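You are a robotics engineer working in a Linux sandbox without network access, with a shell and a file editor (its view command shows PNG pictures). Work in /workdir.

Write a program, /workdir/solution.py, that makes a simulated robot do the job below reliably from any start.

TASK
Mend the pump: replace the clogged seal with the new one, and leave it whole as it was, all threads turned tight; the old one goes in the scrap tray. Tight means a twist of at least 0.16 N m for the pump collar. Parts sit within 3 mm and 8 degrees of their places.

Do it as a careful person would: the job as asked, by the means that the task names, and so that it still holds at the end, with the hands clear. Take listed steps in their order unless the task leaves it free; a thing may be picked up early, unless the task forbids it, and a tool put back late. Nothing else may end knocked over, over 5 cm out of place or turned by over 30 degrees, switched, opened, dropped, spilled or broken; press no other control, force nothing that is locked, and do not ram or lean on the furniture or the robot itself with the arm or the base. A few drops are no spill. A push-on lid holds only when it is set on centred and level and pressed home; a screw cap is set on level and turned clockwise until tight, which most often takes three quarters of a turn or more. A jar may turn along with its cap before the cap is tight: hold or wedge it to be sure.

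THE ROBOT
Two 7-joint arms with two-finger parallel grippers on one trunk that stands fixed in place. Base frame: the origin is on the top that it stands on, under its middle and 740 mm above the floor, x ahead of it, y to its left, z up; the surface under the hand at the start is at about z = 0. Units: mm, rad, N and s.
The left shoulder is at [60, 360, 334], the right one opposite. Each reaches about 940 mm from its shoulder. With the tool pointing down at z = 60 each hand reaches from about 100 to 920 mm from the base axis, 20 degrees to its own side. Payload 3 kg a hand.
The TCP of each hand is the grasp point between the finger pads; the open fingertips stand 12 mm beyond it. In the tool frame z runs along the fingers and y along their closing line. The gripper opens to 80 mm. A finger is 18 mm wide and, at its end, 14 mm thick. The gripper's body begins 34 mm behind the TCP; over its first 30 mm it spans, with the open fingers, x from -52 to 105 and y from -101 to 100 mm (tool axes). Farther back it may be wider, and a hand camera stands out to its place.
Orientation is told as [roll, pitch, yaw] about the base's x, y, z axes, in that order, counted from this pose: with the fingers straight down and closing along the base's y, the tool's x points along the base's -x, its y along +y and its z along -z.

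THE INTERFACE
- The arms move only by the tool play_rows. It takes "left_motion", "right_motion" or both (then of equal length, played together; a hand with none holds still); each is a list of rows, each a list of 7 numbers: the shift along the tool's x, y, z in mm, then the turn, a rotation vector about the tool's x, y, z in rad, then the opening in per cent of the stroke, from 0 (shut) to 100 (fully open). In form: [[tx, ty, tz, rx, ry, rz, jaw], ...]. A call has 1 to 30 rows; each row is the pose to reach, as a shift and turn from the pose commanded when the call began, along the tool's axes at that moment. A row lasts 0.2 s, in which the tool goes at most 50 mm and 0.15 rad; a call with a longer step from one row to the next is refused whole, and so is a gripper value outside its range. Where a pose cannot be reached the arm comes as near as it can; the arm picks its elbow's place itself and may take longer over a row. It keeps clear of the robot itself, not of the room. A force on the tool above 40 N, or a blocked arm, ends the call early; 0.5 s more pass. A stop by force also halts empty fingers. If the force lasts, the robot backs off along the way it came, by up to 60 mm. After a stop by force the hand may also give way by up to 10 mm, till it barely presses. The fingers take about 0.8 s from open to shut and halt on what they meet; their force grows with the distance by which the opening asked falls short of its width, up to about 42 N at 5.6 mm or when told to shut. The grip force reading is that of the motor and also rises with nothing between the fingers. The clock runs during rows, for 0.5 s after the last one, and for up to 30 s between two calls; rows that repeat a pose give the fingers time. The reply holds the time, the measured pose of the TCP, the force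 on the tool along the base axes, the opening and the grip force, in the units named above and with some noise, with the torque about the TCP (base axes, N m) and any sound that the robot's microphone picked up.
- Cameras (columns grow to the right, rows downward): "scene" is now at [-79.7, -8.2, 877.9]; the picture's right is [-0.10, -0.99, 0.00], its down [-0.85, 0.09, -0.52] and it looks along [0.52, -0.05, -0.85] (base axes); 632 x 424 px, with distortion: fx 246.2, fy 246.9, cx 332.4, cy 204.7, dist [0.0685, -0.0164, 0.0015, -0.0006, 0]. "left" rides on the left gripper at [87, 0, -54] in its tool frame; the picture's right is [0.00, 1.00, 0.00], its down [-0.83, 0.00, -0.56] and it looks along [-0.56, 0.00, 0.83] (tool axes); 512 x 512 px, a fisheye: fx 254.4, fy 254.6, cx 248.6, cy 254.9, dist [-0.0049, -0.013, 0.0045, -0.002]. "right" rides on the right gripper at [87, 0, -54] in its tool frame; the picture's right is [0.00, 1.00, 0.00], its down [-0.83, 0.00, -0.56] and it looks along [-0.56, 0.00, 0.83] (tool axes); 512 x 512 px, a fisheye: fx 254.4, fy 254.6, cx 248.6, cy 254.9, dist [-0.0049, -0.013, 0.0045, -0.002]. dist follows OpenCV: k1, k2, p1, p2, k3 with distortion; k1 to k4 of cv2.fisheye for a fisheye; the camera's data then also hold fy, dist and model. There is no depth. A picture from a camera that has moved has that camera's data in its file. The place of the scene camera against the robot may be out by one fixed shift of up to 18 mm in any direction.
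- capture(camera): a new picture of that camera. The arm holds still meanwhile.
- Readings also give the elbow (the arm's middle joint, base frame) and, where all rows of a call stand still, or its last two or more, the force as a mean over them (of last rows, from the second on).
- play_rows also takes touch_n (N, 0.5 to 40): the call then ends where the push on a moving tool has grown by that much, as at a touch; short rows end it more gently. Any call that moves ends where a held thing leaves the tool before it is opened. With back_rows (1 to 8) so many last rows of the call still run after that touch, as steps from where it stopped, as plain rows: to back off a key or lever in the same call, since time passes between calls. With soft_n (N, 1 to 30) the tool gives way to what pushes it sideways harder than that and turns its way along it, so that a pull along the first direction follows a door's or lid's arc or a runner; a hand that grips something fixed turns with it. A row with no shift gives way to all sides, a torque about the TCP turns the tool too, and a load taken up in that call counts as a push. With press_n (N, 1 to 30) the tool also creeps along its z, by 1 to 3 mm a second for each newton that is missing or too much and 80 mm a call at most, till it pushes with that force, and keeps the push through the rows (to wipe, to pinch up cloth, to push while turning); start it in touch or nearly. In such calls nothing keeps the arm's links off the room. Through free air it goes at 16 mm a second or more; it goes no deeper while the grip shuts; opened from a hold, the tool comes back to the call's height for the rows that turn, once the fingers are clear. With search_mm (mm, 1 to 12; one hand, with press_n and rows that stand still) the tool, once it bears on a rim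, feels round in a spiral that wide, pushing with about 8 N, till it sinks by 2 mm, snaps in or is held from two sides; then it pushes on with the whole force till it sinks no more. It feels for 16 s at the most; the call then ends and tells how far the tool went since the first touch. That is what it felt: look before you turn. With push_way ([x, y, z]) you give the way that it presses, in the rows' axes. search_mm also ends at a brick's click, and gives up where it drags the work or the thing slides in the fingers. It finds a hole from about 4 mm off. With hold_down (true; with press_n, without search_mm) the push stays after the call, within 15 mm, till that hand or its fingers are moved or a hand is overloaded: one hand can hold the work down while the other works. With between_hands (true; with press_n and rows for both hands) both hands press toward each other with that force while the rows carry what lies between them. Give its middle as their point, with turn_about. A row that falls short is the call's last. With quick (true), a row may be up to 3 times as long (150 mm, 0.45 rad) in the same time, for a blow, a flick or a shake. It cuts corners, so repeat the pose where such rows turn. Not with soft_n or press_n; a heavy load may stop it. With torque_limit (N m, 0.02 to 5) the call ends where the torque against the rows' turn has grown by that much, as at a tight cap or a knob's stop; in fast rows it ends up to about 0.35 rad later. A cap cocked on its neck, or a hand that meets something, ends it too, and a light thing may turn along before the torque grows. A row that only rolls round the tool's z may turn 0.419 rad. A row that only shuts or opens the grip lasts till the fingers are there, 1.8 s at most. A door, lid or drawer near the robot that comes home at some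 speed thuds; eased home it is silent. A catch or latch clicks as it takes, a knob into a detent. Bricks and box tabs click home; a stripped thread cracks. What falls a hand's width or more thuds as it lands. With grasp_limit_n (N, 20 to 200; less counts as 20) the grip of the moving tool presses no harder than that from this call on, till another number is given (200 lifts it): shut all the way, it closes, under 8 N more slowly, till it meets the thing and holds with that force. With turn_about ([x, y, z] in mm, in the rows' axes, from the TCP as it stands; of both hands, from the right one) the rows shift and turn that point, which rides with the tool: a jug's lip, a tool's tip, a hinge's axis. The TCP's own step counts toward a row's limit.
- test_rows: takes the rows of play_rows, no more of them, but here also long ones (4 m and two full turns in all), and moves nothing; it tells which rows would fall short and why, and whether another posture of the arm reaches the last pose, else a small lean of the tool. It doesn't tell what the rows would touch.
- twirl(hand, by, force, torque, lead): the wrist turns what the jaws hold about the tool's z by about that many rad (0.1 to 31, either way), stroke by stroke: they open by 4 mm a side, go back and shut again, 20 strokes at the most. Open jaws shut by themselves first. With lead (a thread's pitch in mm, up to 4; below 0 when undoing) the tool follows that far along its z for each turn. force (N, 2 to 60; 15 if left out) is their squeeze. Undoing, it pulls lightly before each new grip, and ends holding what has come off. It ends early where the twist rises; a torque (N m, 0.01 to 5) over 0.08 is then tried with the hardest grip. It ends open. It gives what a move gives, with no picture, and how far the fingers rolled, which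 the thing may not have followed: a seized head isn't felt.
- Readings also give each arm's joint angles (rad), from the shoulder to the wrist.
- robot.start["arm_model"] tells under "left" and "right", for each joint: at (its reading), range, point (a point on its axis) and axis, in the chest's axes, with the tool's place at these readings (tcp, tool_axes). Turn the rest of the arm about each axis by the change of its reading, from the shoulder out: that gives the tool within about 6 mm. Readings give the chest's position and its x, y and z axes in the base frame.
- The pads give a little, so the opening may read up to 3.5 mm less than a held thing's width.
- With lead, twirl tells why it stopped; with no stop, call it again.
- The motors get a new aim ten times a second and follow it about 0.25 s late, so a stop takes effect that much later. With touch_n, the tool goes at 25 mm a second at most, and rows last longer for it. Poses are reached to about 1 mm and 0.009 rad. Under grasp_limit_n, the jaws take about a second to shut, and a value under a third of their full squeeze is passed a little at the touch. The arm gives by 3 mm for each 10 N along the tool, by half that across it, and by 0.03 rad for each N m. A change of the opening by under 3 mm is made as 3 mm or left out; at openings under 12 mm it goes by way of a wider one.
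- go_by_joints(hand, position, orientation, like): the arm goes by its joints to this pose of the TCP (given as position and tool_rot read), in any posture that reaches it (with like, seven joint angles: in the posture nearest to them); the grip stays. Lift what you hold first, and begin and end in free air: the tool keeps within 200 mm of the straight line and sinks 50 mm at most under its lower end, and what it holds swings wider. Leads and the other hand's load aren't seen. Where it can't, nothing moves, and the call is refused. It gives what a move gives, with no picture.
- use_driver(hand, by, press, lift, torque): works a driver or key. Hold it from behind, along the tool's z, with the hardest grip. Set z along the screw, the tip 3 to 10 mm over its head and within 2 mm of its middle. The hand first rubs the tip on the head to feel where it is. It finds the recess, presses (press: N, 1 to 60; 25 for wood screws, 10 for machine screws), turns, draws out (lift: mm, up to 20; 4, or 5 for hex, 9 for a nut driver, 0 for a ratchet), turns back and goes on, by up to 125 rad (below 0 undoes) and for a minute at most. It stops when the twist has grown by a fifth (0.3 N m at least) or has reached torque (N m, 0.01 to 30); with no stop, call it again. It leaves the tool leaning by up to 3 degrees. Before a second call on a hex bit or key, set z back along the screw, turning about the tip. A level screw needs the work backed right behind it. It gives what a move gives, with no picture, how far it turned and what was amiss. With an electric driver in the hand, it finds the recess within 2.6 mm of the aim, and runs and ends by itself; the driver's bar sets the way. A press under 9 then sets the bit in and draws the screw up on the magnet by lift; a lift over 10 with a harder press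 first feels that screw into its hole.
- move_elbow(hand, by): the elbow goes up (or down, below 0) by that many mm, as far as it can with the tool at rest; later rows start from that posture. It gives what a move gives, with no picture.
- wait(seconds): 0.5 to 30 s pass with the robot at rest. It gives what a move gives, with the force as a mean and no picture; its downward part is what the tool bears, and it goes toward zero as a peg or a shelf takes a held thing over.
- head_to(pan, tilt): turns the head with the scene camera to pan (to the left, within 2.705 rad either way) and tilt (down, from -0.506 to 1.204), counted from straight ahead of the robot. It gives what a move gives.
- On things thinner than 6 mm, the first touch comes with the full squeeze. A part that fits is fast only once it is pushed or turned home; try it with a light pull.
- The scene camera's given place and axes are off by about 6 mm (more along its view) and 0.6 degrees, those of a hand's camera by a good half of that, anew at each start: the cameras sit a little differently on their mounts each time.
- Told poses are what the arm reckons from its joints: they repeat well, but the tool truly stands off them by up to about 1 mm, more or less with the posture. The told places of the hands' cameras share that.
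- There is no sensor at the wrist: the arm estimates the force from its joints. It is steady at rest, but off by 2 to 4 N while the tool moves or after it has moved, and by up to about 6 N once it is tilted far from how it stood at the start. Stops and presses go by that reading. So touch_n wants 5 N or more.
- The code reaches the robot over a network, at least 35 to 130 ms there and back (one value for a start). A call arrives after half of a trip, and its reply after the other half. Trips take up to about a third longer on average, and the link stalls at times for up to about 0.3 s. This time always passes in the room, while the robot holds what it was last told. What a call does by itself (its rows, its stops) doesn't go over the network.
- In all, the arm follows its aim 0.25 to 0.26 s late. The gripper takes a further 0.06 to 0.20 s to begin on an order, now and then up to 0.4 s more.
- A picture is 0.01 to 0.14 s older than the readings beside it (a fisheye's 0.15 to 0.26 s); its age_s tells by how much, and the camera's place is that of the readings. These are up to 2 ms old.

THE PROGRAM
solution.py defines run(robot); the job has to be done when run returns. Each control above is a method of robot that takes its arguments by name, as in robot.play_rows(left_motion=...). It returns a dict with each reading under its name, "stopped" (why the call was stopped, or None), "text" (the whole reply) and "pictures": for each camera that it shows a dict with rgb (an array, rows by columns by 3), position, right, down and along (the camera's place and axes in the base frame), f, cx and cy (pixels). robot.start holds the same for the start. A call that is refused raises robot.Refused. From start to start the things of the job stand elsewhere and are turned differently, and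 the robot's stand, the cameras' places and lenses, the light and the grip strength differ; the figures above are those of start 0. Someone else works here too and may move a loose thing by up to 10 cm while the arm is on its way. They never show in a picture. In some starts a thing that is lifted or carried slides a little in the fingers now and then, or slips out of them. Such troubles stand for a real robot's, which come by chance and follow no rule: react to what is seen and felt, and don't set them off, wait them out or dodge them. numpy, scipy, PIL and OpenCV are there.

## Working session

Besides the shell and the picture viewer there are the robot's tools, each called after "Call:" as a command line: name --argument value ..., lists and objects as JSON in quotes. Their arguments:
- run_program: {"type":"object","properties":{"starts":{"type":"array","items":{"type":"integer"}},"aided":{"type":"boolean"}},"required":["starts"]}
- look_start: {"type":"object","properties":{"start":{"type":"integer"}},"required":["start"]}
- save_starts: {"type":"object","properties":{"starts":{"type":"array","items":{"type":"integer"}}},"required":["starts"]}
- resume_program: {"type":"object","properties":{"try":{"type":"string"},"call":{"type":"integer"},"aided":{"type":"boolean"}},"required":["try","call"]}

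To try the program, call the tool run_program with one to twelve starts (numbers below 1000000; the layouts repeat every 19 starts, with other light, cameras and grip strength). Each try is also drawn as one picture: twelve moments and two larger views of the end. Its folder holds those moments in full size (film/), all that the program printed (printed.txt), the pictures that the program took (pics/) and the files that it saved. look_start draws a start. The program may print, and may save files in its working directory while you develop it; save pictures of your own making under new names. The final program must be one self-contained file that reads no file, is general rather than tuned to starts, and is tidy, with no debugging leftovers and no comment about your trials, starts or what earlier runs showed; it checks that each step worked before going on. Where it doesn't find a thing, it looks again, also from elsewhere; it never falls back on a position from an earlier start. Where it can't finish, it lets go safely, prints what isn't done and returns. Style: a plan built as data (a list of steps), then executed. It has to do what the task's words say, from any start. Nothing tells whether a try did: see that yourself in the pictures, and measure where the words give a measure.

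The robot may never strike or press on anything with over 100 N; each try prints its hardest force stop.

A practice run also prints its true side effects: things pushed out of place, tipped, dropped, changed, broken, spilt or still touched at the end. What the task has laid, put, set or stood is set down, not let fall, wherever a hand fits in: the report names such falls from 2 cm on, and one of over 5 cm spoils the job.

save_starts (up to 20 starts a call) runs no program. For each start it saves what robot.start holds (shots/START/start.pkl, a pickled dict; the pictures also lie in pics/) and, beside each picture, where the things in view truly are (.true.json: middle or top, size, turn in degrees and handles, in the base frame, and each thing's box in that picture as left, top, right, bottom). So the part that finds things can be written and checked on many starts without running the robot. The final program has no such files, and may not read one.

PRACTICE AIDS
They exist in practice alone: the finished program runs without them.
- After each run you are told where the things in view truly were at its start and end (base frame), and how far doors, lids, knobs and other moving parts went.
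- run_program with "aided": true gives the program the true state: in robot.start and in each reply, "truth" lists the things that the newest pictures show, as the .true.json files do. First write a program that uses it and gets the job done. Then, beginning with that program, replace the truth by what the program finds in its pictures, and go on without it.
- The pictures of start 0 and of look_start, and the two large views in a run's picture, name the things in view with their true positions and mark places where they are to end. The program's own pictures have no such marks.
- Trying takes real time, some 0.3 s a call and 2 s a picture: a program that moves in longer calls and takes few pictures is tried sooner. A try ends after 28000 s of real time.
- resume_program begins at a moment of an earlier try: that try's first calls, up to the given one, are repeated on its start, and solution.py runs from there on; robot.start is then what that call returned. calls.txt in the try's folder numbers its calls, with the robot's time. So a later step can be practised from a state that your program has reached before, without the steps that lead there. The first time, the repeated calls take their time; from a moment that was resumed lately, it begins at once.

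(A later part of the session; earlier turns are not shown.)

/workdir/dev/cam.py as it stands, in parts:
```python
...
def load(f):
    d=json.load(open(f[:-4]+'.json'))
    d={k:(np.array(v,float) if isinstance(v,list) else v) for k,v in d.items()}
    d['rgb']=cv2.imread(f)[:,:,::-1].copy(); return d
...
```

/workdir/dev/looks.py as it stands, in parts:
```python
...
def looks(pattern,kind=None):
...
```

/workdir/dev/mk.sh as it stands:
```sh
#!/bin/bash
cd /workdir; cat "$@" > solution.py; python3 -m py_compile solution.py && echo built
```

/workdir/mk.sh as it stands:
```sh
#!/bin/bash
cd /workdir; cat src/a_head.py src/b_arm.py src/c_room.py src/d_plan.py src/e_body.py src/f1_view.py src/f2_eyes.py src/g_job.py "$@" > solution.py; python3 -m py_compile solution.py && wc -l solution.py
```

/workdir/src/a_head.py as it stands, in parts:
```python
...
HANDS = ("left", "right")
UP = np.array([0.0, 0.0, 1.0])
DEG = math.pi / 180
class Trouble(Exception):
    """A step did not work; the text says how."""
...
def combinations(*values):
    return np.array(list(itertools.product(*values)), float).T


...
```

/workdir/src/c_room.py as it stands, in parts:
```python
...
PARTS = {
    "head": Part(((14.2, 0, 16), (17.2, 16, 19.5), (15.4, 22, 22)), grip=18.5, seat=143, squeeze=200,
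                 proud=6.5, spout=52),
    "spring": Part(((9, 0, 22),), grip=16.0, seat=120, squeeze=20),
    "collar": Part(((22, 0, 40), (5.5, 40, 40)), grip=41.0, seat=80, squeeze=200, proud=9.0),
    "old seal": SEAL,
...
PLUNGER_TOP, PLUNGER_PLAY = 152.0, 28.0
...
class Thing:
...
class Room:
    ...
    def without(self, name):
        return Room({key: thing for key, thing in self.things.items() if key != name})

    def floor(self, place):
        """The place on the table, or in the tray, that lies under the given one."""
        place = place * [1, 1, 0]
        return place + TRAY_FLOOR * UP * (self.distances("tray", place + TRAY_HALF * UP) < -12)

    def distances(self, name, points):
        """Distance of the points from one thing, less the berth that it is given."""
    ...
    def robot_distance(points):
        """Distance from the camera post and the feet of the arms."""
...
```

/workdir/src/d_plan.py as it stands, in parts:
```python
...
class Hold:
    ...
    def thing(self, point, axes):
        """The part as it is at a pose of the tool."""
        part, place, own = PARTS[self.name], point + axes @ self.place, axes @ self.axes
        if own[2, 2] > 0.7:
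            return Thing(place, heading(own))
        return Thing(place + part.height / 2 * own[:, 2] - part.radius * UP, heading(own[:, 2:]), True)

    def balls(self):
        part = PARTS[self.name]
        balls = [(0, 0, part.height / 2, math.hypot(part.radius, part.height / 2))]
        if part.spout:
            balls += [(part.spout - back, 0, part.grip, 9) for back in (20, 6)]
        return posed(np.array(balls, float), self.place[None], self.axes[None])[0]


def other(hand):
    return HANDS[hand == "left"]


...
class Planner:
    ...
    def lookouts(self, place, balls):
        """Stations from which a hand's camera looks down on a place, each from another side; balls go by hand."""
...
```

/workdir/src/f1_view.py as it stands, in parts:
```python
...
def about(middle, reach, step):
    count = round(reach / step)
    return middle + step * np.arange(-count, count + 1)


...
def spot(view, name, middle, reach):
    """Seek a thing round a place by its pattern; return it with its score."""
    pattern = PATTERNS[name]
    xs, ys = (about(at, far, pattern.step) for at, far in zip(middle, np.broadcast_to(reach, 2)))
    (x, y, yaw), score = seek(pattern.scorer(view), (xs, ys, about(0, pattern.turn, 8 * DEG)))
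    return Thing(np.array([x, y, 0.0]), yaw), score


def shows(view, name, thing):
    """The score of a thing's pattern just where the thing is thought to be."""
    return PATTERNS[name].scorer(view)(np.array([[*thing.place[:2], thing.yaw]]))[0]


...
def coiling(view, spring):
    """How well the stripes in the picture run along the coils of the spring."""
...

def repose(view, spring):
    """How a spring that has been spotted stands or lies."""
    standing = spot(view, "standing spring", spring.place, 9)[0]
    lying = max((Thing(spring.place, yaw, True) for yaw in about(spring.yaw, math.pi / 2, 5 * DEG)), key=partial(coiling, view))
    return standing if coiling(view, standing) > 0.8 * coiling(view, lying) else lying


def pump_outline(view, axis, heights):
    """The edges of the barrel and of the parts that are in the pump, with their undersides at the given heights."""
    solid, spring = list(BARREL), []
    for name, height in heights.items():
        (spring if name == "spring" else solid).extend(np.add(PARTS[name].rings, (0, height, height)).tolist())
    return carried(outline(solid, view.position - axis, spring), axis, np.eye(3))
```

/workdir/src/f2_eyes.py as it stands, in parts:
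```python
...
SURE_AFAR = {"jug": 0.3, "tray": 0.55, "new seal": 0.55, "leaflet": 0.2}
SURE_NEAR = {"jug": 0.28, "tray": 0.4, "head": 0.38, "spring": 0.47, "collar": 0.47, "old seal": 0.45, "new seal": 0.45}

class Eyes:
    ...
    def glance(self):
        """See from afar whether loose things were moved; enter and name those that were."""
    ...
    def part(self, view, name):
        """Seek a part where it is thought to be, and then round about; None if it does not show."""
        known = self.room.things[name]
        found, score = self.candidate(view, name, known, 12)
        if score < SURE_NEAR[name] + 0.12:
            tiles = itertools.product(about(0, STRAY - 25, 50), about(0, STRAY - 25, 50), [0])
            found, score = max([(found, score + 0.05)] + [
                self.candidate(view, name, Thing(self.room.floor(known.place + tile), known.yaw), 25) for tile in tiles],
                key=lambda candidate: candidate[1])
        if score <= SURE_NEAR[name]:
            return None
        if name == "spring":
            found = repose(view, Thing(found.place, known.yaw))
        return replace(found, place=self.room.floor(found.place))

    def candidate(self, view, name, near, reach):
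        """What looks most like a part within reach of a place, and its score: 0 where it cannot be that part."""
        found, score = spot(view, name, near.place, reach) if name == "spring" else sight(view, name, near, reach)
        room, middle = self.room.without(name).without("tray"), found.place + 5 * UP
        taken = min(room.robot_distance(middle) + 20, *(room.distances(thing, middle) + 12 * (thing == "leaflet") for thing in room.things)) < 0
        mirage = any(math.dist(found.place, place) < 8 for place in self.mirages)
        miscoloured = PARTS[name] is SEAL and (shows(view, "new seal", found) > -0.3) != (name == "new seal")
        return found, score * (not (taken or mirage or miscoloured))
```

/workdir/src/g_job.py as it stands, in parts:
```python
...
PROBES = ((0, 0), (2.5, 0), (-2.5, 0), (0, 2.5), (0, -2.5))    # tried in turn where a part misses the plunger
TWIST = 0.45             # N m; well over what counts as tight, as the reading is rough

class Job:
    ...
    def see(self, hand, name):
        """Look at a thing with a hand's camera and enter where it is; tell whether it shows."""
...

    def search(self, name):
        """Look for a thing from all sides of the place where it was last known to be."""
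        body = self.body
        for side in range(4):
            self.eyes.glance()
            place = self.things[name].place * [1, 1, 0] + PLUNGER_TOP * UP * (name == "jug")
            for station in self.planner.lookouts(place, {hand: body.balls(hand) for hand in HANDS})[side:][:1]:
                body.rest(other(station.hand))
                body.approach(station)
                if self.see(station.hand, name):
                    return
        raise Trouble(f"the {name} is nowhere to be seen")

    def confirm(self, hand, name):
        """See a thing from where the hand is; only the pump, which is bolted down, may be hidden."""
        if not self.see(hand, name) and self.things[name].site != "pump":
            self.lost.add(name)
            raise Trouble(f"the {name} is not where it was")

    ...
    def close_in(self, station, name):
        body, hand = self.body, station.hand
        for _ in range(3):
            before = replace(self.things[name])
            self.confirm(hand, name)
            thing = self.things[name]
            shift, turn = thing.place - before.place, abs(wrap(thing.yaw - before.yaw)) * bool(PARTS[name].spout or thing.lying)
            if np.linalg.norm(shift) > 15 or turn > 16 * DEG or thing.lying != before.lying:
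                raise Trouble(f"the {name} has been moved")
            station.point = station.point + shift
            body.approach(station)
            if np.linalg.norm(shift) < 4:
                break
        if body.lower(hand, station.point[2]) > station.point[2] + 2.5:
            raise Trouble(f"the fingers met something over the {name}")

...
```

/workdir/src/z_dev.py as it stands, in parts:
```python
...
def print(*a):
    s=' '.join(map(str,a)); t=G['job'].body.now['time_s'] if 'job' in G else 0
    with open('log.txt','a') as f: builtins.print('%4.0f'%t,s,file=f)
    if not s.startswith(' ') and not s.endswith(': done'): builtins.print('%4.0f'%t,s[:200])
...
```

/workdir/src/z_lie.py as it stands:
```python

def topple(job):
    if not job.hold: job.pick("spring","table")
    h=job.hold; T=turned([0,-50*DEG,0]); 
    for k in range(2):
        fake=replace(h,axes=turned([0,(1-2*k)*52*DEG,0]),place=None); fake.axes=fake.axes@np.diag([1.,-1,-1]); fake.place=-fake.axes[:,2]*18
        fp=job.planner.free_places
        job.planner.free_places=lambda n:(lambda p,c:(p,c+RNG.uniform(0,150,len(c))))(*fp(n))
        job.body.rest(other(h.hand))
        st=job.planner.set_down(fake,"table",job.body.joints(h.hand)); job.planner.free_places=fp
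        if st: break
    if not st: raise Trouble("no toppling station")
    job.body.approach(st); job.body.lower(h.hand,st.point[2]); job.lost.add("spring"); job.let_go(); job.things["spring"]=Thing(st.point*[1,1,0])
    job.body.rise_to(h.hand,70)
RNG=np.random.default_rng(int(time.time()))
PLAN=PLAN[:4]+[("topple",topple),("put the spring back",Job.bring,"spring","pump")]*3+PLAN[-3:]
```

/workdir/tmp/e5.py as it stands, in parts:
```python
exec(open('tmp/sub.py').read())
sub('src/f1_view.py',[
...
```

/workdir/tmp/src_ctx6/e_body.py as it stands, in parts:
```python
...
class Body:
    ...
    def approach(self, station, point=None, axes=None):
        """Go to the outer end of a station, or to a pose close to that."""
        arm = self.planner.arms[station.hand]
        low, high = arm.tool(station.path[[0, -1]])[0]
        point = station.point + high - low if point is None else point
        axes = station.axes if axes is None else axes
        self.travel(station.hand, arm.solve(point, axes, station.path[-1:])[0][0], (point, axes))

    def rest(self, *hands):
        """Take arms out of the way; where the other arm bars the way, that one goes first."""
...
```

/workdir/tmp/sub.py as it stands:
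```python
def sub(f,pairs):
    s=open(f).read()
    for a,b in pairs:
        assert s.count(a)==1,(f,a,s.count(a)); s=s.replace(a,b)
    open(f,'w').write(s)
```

View /workdir/tmp/m2.png

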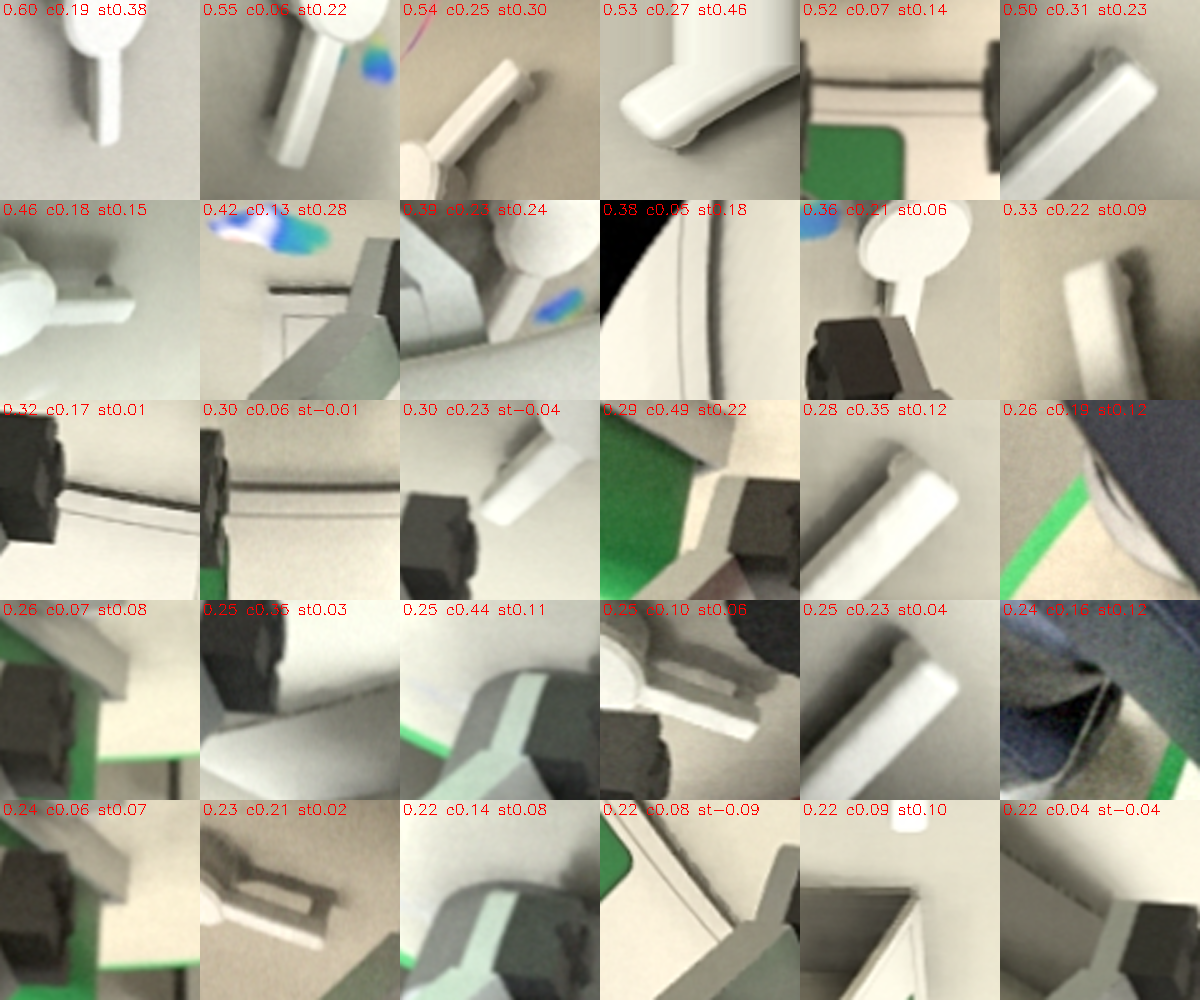

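```bash
cd /workdir; export OMP_NUM_THREADS=1; cat > tmp/e6.py <<'E'
exec(open('tmp/sub.py').read())
s=open('src/f1_view.py').read()
a=s.index('def repose('); b=s.index('def pump_outline(')
s=s[:a]+'''def sight_spring(view, thing, reach):
    """Seek the spring by its grain, and tell by its coils how it stands or lies; return it with its score."""
    found, score = spot(view, "spring", thing.place, reach)
    if score < 0.4:
        return found, 0.0
    standing = spot(view, "standing spring", found.place, 9)[0]
    lying = max((Thing(found.place, yaw, True) for yaw in about(thing.yaw, math.pi / 2, 5 * DEG)), key=partial(coiling, view))
    found = standing if coiling(view, standing) > 0.78 * coiling(view, lying) else lying
    return found, (score + coiling(view, found)) / 2


'''+s[b:]
open('src/f1_view.py','w').write(s)
sub('src/f2_eyes.py',[('''        if score <= SURE_NEAR[name]:
            return None
        if name == "spring":
            found = repose(view, Thing(found.place, known.yaw))
        return replace(found, place=self.room.floor(found.place))
''','''        return replace(found, place=self.room.floor(found.place)) if score > SURE_NEAR[name] else None
'''),
('spot(view, name, near.place, reach) if name','sight_spring(view, near, reach) if name'),
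('"spring": 0.47','"spring": 0.41'),
('''        room, middle = self.room.without(name).without("tray"), found.place + 5 * UP
        taken = min(room.robot_distance(middle) + 20, *(room.distances(thing, middle) + 12 * (thing == "leaflet") for thing in room.things)) < 0
''','''        room, axis = self.room.without(name).without("tray"), found.place + np.outer((5, 13), UP)
        spare = [room.distances(thing, axis) + 12 * (thing == "leaflet") for thing in room.things]
        taken = np.min([room.robot_distance(axis) + 20, *spare]) < 0
''')])
s=open('src/g_job.py').read()
a=s.index('    def search('); b=s.index('    def confirm(')
s=s[:a]+'''    def look_at(self, name, side):
        """Look from one of four sides at the place where a thing is thought to be; tell whether it shows."""
        body = self.body
        place = self.things[name].place * [1, 1, 0] + PLUNGER_TOP * UP * (name == "jug")
        stations = self.planner.lookouts(place, {hand: body.balls(hand) for hand in HANDS})
        if not stations:
            return False
        station = stations[side % len(stations)]
        body.rest(other(station.hand))
        body.approach(station)
        return self.see(station.hand, name)

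    def search(self, name):
        """Look for a thing from all sides; a part may have rolled away, so it is then sought all over the table."""
        for side in range(4):
            self.eyes.glance()
            if self.look_at(name, side):
                return
        last = self.things[name]
        for place in sorted(BEATS if name in PARTS else (), key=partial(math.dist, last.place)):
            self.things[name] = Thing(self.room.floor(place))
            if self.look_at(name, self.planner.random.integers(2)):
                return
        self.things[name] = last
        raise Trouble(f"the {name} is nowhere to be seen")

'''+s[b:]
open('src/g_job.py','w').write(s)
sub('src/g_job.py',[('TWIST = 0.45','BEATS = combinations((0, 150, 300, 450), about(0, 450, 150), [0]).T    # places from which the whole table is seen\nTWIST = 0.45'),
('turn > 16 * DEG or','turn > (25 if thing.lying else 15) * DEG or')])
sub('src/z_lie.py',[('if not job.hold: job.pick','if "spring" in job.lost and job.things["spring"].site!="pump": job.search("spring")\n    if not job.hold: job.pick')])
E
python3 tmp/e6.py; ./mk.sh src/z_dev.py src/z_lie.py; cat runs/029_start301/calls.txt | sed -n 80,100p;  cat runs/029_start301/printed.txt | head -3
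```

```text
1868 solution.py
80 127.5 s go_by_joints
81 128.7 s go_by_joints
82 130.0 s go_by_joints
83 131.2 s play_rows
84 139.1 s go_by_joints
85 140.4 s go_by_joints
86 141.5 s wait
87 141.5 s capture
88 143.3 s play_rows
89 145.2 s go_by_joints
90 146.6 s go_by_joints
91 147.9 s go_by_joints
92 149.4 s go_by_joints
93 150.9 s go_by_joints
94 152.4 s go_by_joints
95 153.4 s wait
96 153.4 s capture
97 157.2 s wait
98 157.2 s capture
99 158.6 s go_by_joints
100 159.6 s wait
 130 topple: the right arm was stopped on its way: stopped (right hand): the held thing left the tool; the commanded pose is now the measured one
 153 topple: the spring is not where it was
 160 topple: the spring is not where it was
```

Call:
run_program --starts '[300,301,303,304,306,307,308,309]' --aided true

```text
start 300: the program ran to its end; ended at 706 s after 453 calls; force stops 0; side effects: none; picture: runs/030_start300/film.png
truly, at the start (base frame, mm): new seal middle [246.0, -9.0, 8.0], turned -35.0 degrees; pump collar middle [170.0, 100.0, 100.0], turned -90.0 degrees; pump head middle [152.0, 100.0, 154.0], turned -90.0 degrees; scrap tray top [200.0, -220.0, 4.0], turned -90.0 degrees; pump leaflet middle [463.0, -10.0, 133.0], turned -77.0 degrees
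truly, at the end (base frame, mm): new seal middle [246.0, -9.0, 8.0], turned -35.0 degrees; pump spring middle [170.0, 100.0, 131.0], turned -149.0 degrees; pump collar middle [170.0, 100.0, 100.0], turned -90.0 degrees; pump head middle [214.0, 290.0, 12.0], turned -69.0 degrees; scrap tray top [200.0, -220.0, 4.0], turned -90.0 degrees
 555 press the head on: the head is not where it was
 697 press the head on: no hand gets at the head
 697 press the head on: no hand gets at the head
 697 press the head on: no hand gets at the head
 697 press the head on: no hand gets at the head
 697 press the head on: no hand gets at the head
 706 Not done: press the head on; check the spout; take the hands clear

start 301: the program ran to its end; ended at 455 s after 303 calls; force stops 0; side effects: none; picture: runs/030_start301/film.png
truly, at the start (base frame, mm): new seal middle [108.0, -29.0, 8.0], turned 61.0 degrees; pump collar middle [170.0, 150.0, 100.0], turned -90.0 degrees; pump head middle [152.0, 150.0, 154.0], turned -90.0 degrees; scrap tray top [145.0, -147.0, 4.0], turned -19.0 degrees; pump leaflet middle [456.0, 84.0, 133.0], turned -90.0 degrees; green paint jug middle [170.0, 150.0, 46.0], turned -90.0 degrees
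truly, at the end (base frame, mm): pump plunger middle [170.0, 150.0, 105.0], turned -90.0 degrees; new seal middle [108.0, -29.0, 8.0], turned 61.0 degrees; pump spring middle [171.0, 150.0, 131.0], turned -21.0 degrees; pump collar middle [170.0, 150.0, 100.0], turned -90.0 degrees; pump head middle [153.0, 150.0, 154.0], turned -90.0 degrees; scrap tray top [145.0, -147.0, 4.0], turned -19.0 degrees
 455 The pump is mended.

start 303: the program ran to its end; ended at 471 s after 293 calls; force stops 0; side effects: none; picture: runs/030_start303/film.png
truly, at the start (base frame, mm): new seal middle [128.0, 0.0, 8.0], turned -46.0 degrees; pump collar middle [170.0, 150.0, 100.0], turned -90.0 degrees; pump head middle [152.0, 150.0, 154.0], turned -90.0 degrees; scrap tray top [200.0, -170.0, 4.0], turned -90.0 degrees; pump leaflet middle [460.0, 68.0, 133.0], turned -94.0 degrees; green paint jug middle [170.0, 150.0, 46.0], turned -90.0 degrees; scrap tray middle [200.0, -170.0, 13.0], turned -90.0 degrees
truly, at the end (base frame, mm): pump plunger middle [170.0, 150.0, 105.0], turned -90.0 degrees; new seal middle [128.0, 0.0, 8.0], turned -46.0 degrees; pump spring middle [170.0, 150.0, 131.0], turned 118.0 degrees; pump collar middle [170.0, 150.0, 100.0], turned -90.0 degrees; pump head middle [152.0, 149.0, 154.0], turned -89.0 degrees; scrap tray top [200.0, -170.0, 4.0], turned -90.0 degrees
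 471 The pump is mended.

start 304: the program ran to its end; ended at 462 s after 299 calls; force stops 0; side effects: none; picture: runs/030_start304/film.png
truly, at the start (base frame, mm): new seal middle [139.0, -52.0, 8.0], turned 20.0 degrees; pump collar middle [120.0, 100.0, 100.0], turned -90.0 degrees; pump head middle [102.0, 100.0, 154.0], turned -90.0 degrees; scrap tray top [150.0, -220.0, 4.0], turned -90.0 degrees; pump leaflet middle [409.0, 199.0, 133.0], turned -87.0 degrees; scrap tray middle [150.0, -220.0, 13.0], turned -90.0 degrees
truly, at the end (base frame, mm): pump plunger middle [120.0, 100.0, 105.0], turned -91.0 degrees; new seal middle [139.0, -52.0, 8.0], turned 20.0 degrees; pump spring middle [121.0, 100.0, 131.0], turned -155.0 degrees; pump collar middle [120.0, 100.0, 100.0], turned -90.0 degrees; pump head middle [103.0, 100.0, 154.0], turned -90.0 degrees; scrap tray top [150.0, -220.0, 4.0], turned -90.0 degrees; pump leaflet middle [409.0, 199.0, 133.0], turned -87.0 degrees
 462 The pump is mended.

start 306: the program ran to its end; ended at 481 s after 293 calls; force stops 0; side effects: none; picture: runs/030_start306/film.png
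truly, at the start (base frame, mm): new seal middle [245.0, -29.0, 8.0], turned -154.0 degrees; pump collar middle [170.0, 100.0, 100.0], turned -90.0 degrees; pump head middle [152.0, 100.0, 154.0], turned -90.0 degrees; scrap tray top [205.0, -137.0, 4.0], turned 97.0 degrees; pump leaflet middle [434.0, 31.0, 133.0], turned -85.0 degrees
truly, at the end (base frame, mm): pump plunger middle [170.0, 100.0, 105.0], turned -90.0 degrees; new seal middle [245.0, -29.0, 8.0], turned -154.0 degrees; pump spring middle [170.0, 100.0, 131.0], turned -135.0 degrees; pump collar middle [170.0, 100.0, 100.0], turned -90.0 degrees; pump head middle [152.0, 99.0, 154.0], turned -89.0 degrees; scrap tray top [205.0, -137.0, 4.0], turned 97.0 degrees
 180 put the spring back: the spring has been moved
 481 The pump is mended.

start 307: the program ran to its end; ended at 525 s after 335 calls; force stops 0; side effects: none; picture: runs/030_start307/film.png
truly, at the start (base frame, mm): new seal middle [162.0, -59.0, 8.0], turned -179.0 degrees; pump collar middle [170.0, 150.0, 100.0], turned -90.0 degrees; pump head middle [152.0, 150.0, 154.0], turned -90.0 degrees; scrap tray top [166.0, -143.0, 4.0], turned -180.0 degrees; pump leaflet middle [359.0, 87.0, 133.0], turned -93.0 degrees
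truly, at the end (base frame, mm): new seal middle [162.0, -59.0, 8.0], turned -179.0 degrees; pump spring middle [170.0, 149.0, 131.0], turned 86.0 degrees; pump collar middle [170.0, 149.0, 100.0], turned -90.0 degrees; pump head middle [152.0, 149.0, 155.0], turned -90.0 degrees; scrap tray top [166.0, -143.0, 4.0], turned -180.0 degrees
 525 The pump is mended.

start 308: the program ran to its end; ended at 552 s after 344 calls; force stops 0; side effects: none; picture: runs/030_start308/film.png
truly, at the start (base frame, mm): new seal middle [119.0, 24.0, 8.0], turned 4.0 degrees; pump collar middle [70.0, 150.0, 100.0], turned -90.0 degrees; pump head middle [52.0, 150.0, 154.0], turned -90.0 degrees; scrap tray top [100.0, -170.0, 4.0], turned -90.0 degrees; pump leaflet middle [281.0, 241.0, 133.0], turned -92.0 degrees
truly, at the end (base frame, mm): pump plunger middle [70.0, 150.0, 105.0], turned -90.0 degrees; new seal middle [119.0, 24.0, 8.0], turned 4.0 degrees; pump spring middle [70.0, 151.0, 131.0], turned 125.0 degrees; pump collar middle [70.0, 150.0, 100.0], turned -90.0 degrees; pump head middle [53.0, 150.0, 155.0], turned -90.0 degrees; scrap tray top [100.0, -170.0, 4.0], turned -90.0 degrees; pump leaflet middle [281.0, 241.0, 133.0], turned -92.0 degrees
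 215 put the spring back: the spring is not where it was
 552 The pump is mended.

start 309: the program ran to its end; ended at 518 s after 319 calls; force stops 0; side effects: none; picture: runs/030_start309/film.png
truly, at the start (base frame, mm): new seal middle [179.0, -12.0, 8.0], turned 19.0 degrees; pump collar middle [170.0, 150.0, 100.0], turned -90.0 degrees; pump head middle [152.0, 150.0, 154.0], turned -90.0 degrees; scrap tray top [138.0, -142.0, 4.0], turned -21.0 degrees; pump leaflet middle [447.0, 143.0, 133.0], turned -107.0 degrees
truly, at the end (base frame, mm): pump plunger middle [170.0, 149.0, 105.0], turned -90.0 degrees; new seal middle [179.0, -12.0, 8.0], turned 19.0 degrees; pump spring middle [171.0, 150.0, 131.0], turned -165.0 degrees; pump collar middle [170.0, 150.0, 100.0], turned -90.0 degrees; pump head middle [152.0, 149.0, 155.0], turned -89.0 degrees; scrap tray top [138.0, -142.0, 4.0], turned -21.0 degrees
 312 put the spring back: the left arm was stopped on its way: stopped (left hand): the held thing left the tool; the commanded pose is now the measured one
 518 The pump is mended.
```

```bash
cd /workdir; cut -c1-200 runs/030_start300/log.txt | grep -v "glance.*[0-9]$" | awk '($1>=535) || ($1>=120 && $1<=145)' | head -70; python3 - <<'E'
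import json
L=json.load(open('runs/030_start300/looks.json')); prev=None
for i,l in enumerate(L):
    t=[t for t in l['truth'] if t['name']=='pump head']
    if t and t[0]!=prev: prev=t[0]; print(i+1,l['now']['time_s'],l['cam'],t[0])
E
```

```text
 124   station right [170.4 100.3 136. ] [-0.  0.  0.]
 128    see #11 right spring True [170.7 101.    0. ] shift [0.3 0.7 0. ] err [0.7 1.  0. ] yaw -20.0 [0.67] 
 133    lower right to 136.0: +0.1 [1.4, 0.9, 1.1]
 134    width 17.6
 137   station right [165. -45.  18.] [160. -52.   0.]
 539    pressed False [172.2 101.3 154.2]
 543   station right [255.2 300.1  18.8] [14.  0. -0.]
 552    lower right to 18.8: +2.6 [0.0, 0.3, 0.3]
 555    see #42 right head False [255.1 300.1   0. ] shift [0. 0. 0.] err [24.8  3.8 14. ] yaw -41.0 TILT 79 yaw 160.0 [0.09, 0.27, 0.23, 0.23] 
 555 press the head on: the head is not where it was
 558   station right [255.1 300.1 120. ] [-165.    0.    0.]
 567    see #44 right head False [255.1 300.1   0. ] shift [0. 0. 0.] err [24.8  3.8 14. ] yaw -41.0 TILT 79 yaw 160.0 [0.11, 0.26, 0.24, 0.22] 
 569   station right [255.1 300.1 120. ] [-165.    0.    0.]
 572    see #46 right head False [255.1 300.1   0. ] shift [0. 0. 0.] err [24.8  3.8 14. ] yaw -41.0 TILT 79 yaw 160.0 [0.11, 0.26, 0.21, 0.21] 
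 575   station right [255.1 300.1 120. ] [180.   0.   0.]
 578    see #48 right head False [255.1 300.1   0. ] shift [0. 0. 0.] err [24.8  3.8 14. ] yaw -41.0 TILT 79 yaw 160.0 [0.05, 0.24, 0.19, 0.17] 
 581   station right [255.1 300.1 120. ] [180.   0.   0.]
 587    see #50 right head False [255.1 300.1   0. ] shift [0. 0. 0.] err [24.8  3.8 14. ] yaw -41.0 TILT 79 yaw 160.0 [0.06, 0.23, 0.19, 0.19] 
 587   station right [300. 300. 120.] [-0.  0.  0.]
 598    see #51 right head False [300. 300.   0.] shift [0. 0. 0.] err [69.7  3.7 14. ] yaw 159.0 TILT 79 yaw 0.0 [0.06, 0.21, 0.18, 0.17] 
 598   station right [150. 230. 120.] [-30.   0.   0.]
 603    see #52 right head False [150. 300.   0.] shift [0. 0. 0.] err [-80.3   3.7  14. ] yaw 159.0 TILT 79 yaw 0.0 [0.07, 0.29, 0.22, 0.2] 
 613   station left [300. 450. 120.] [-135.  -30.    0.]
 617    see #53 left head False [300. 450.   0.] shift [0. 0. 0.] err [ 69.7 153.7  14. ] yaw 159.0 TILT 79 yaw 0.0 [0.08, 0.28, 0.26, 0.19] 
 622   station right [300. 150. 120.] [180.   0.   0.]
 629    see #54 right head False [300. 150.   0.] shift [0. 0. 0.] err [  69.7 -146.3   14. ] yaw 159.0 TILT 79 yaw 0.0 [0.08, 0.26, 0.26, 0.23] 
 637   station left [220. 450.  70.] [60.  0.  0.]
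 646    see #55 left head False [150. 450.   0.] shift [0. 0. 0.] err [-80.3 153.7  14. ] yaw 159.0 TILT 79 yaw 0.0 [0.14, 0.27, 0.26, 0.22] 
 655   station right [150. 150. 120.] [-45.   0.   0.]
 664    see #56 right head False [150. 150.   0.] shift [0. 0. 0.] err [ -80.3 -146.3   14. ] yaw 159.0 TILT 79 yaw 0.0 [0.0, 0.28, 0.21, 0.21] 
 674   station left [450. 300. 120.] [90.  0.  0.]
 679    see #57 left head False [450. 300.   0.] shift [0. 0. 0.] err [219.7   3.7  14. ] yaw 159.0 TILT 79 yaw 0.0 [0.11, 0.24, 0.24, 0.19] 
 679   station left [450. 450. 120.] [-90.   0.   0.]
 688    see #58 left head False [450. 450.   0.] shift [0. 0. 0.] err [219.7 153.7  14. ] yaw 159.0 TILT 79 yaw 0.0 [0.09, 0.24, 0.23, 0.14] 
 688   station left [380. 150. 190.] [180.   0.   0.]
 697    see #59 left head True [541.3 116.9   0. ] shift [ 91.3 -33.1   0. ] err [ 311.  -179.3   14. ] yaw 153.5 TILT 79 yaw -5.5 [0.0, 0.39, 0.24, 0.24] 
 697 press the head on: no hand gets at the head
 697 press the head on: no hand gets at the head
 697 press the head on: no hand gets at the head
 697 press the head on: no hand gets at the head
 697 press the head on: no hand gets at the head
 706 Not done: press the head on; check the spout; take the hands clear
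1 12.9 left {'name': 'pump head', 'centre': [152.0, 100.0, 154.0], 'size': [34.0, 69.0, 22.0], 'yaw': -90.0, 'tilt': 0, 'foot_top_z': [143.0, 165.0]}
8 102.7 scene {'name': 'pump head', 'centre': [152.0, 99.0, 202.0], 'size': [34.0, 69.0, 22.0], 'yaw': -90.0, 'tilt': 0, 'foot_top_z': [191.0, 213.0]}
9 116.5 right {'name': 'pump head', 'centre': [271.0, 264.0, 11.0], 'size': [34.0, 69.0, 22.0], 'yaw': 71.0, 'tilt': 0, 'foot_top_z': [0.0, 22.0]}
39 428.0 scene {'name': 'pump head', 'centre': [271.0, 264.0, 50.0], 'size': [34.0, 69.0, 22.0], 'yaw': 71.0, 'tilt': 0, 'foot_top_z': [39.0, 61.0]}
40 437.7 right {'name': 'pump head', 'centre': [155.0, 101.0, 173.0], 'size': [34.0, 69.0, 22.0], 'yaw': -91.0, 'tilt': 5, 'foot_top_z': [159.0, 187.0]}
41 542.7 scene {'name': 'pump head', 'centre': [153.0, 98.0, 196.0], 'size': [34.0, 69.0, 22.0], 'yaw': -85.0, 'tilt': 35, 'foot_top_z': [166.0, 227.0]}
42 555.1 right {'name': 'pump head', 'centre': [214.0, 290.0, 12.0], 'size': [34.0, 69.0, 22.0], 'yaw': -69.0, 'tilt': 79, 'foot_top_z': [-14.0, 38.0]}
```

View /workdir/runs/030_start300/film.png

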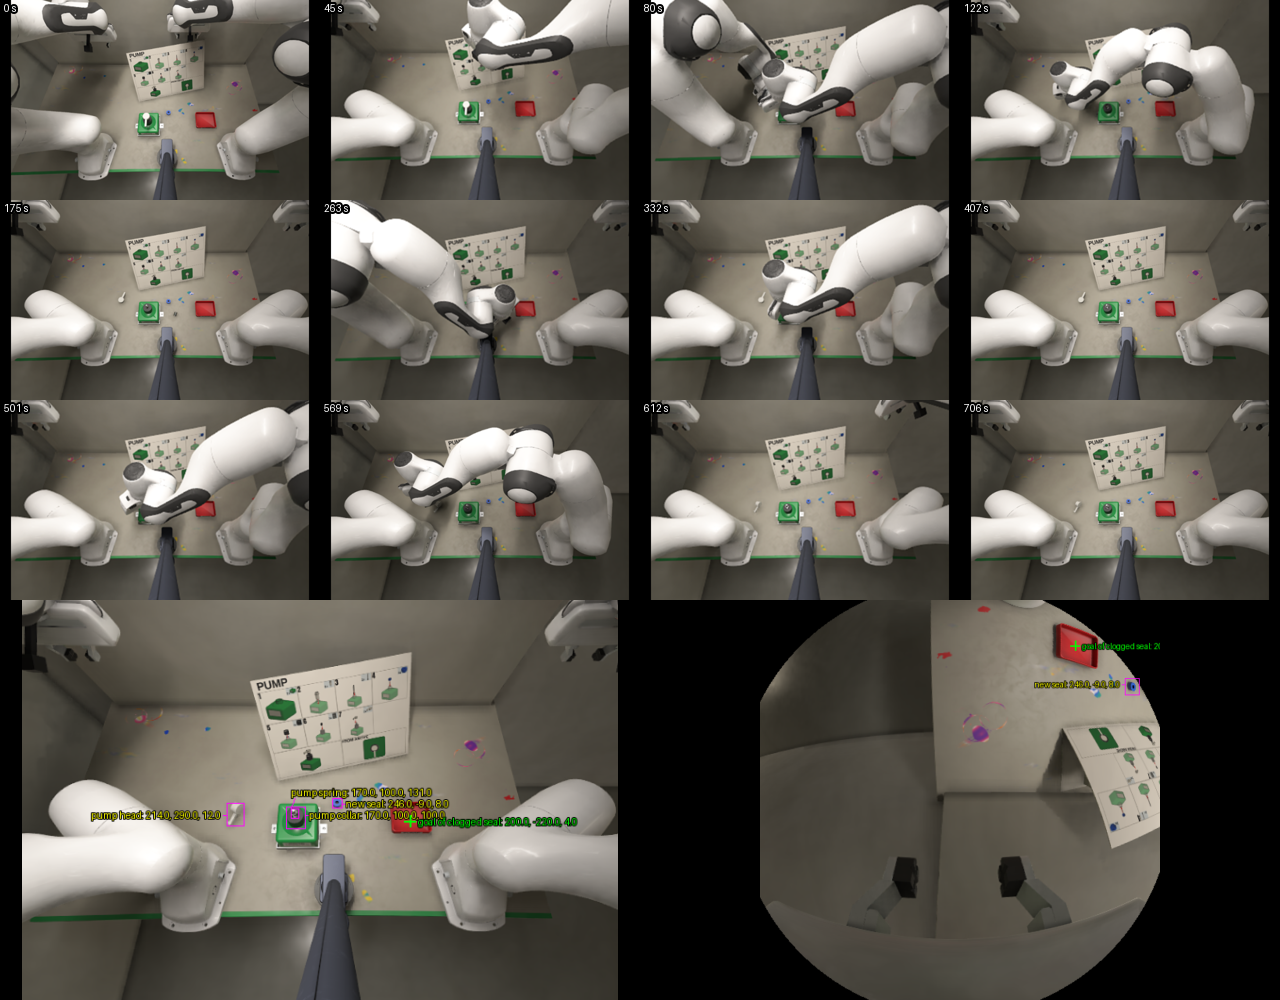

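```bash
cd /workdir && ls && wc -l src/*.py && cat mk.sh && ls runs | tail -20
```

```text
__pycache__
dev
mk.sh
pics
runs
shots
solution.py
src
start0
tmp
    86 src/a_head.py
   132 src/b_arm.py
   132 src/c_room.py
   365 src/d_plan.py
   142 src/e_body.py
   321 src/f1_view.py
   121 src/f2_eyes.py
    78 src/f_aided.py
   471 src/g_job.py
    81 src/z_dev.py
    17 src/z_lie.py
  1946 total
#!/bin/bash
cd /workdir; cat src/a_head.py src/b_arm.py src/c_room.py src/d_plan.py src/e_body.py src/f1_view.py src/f2_eyes.py src/g_job.py "$@" > solution.py; python3 -m py_compile solution.py && wc -l solution.py
028_start229
028_start230
028_start231
028_start232
028_start233
028_start234
029_start300
029_start301
029_start302
029_start303
029_start304
029_start305
030_start300
030_start301
030_start303
030_start304
030_start306
030_start307
030_start308
030_start309
```

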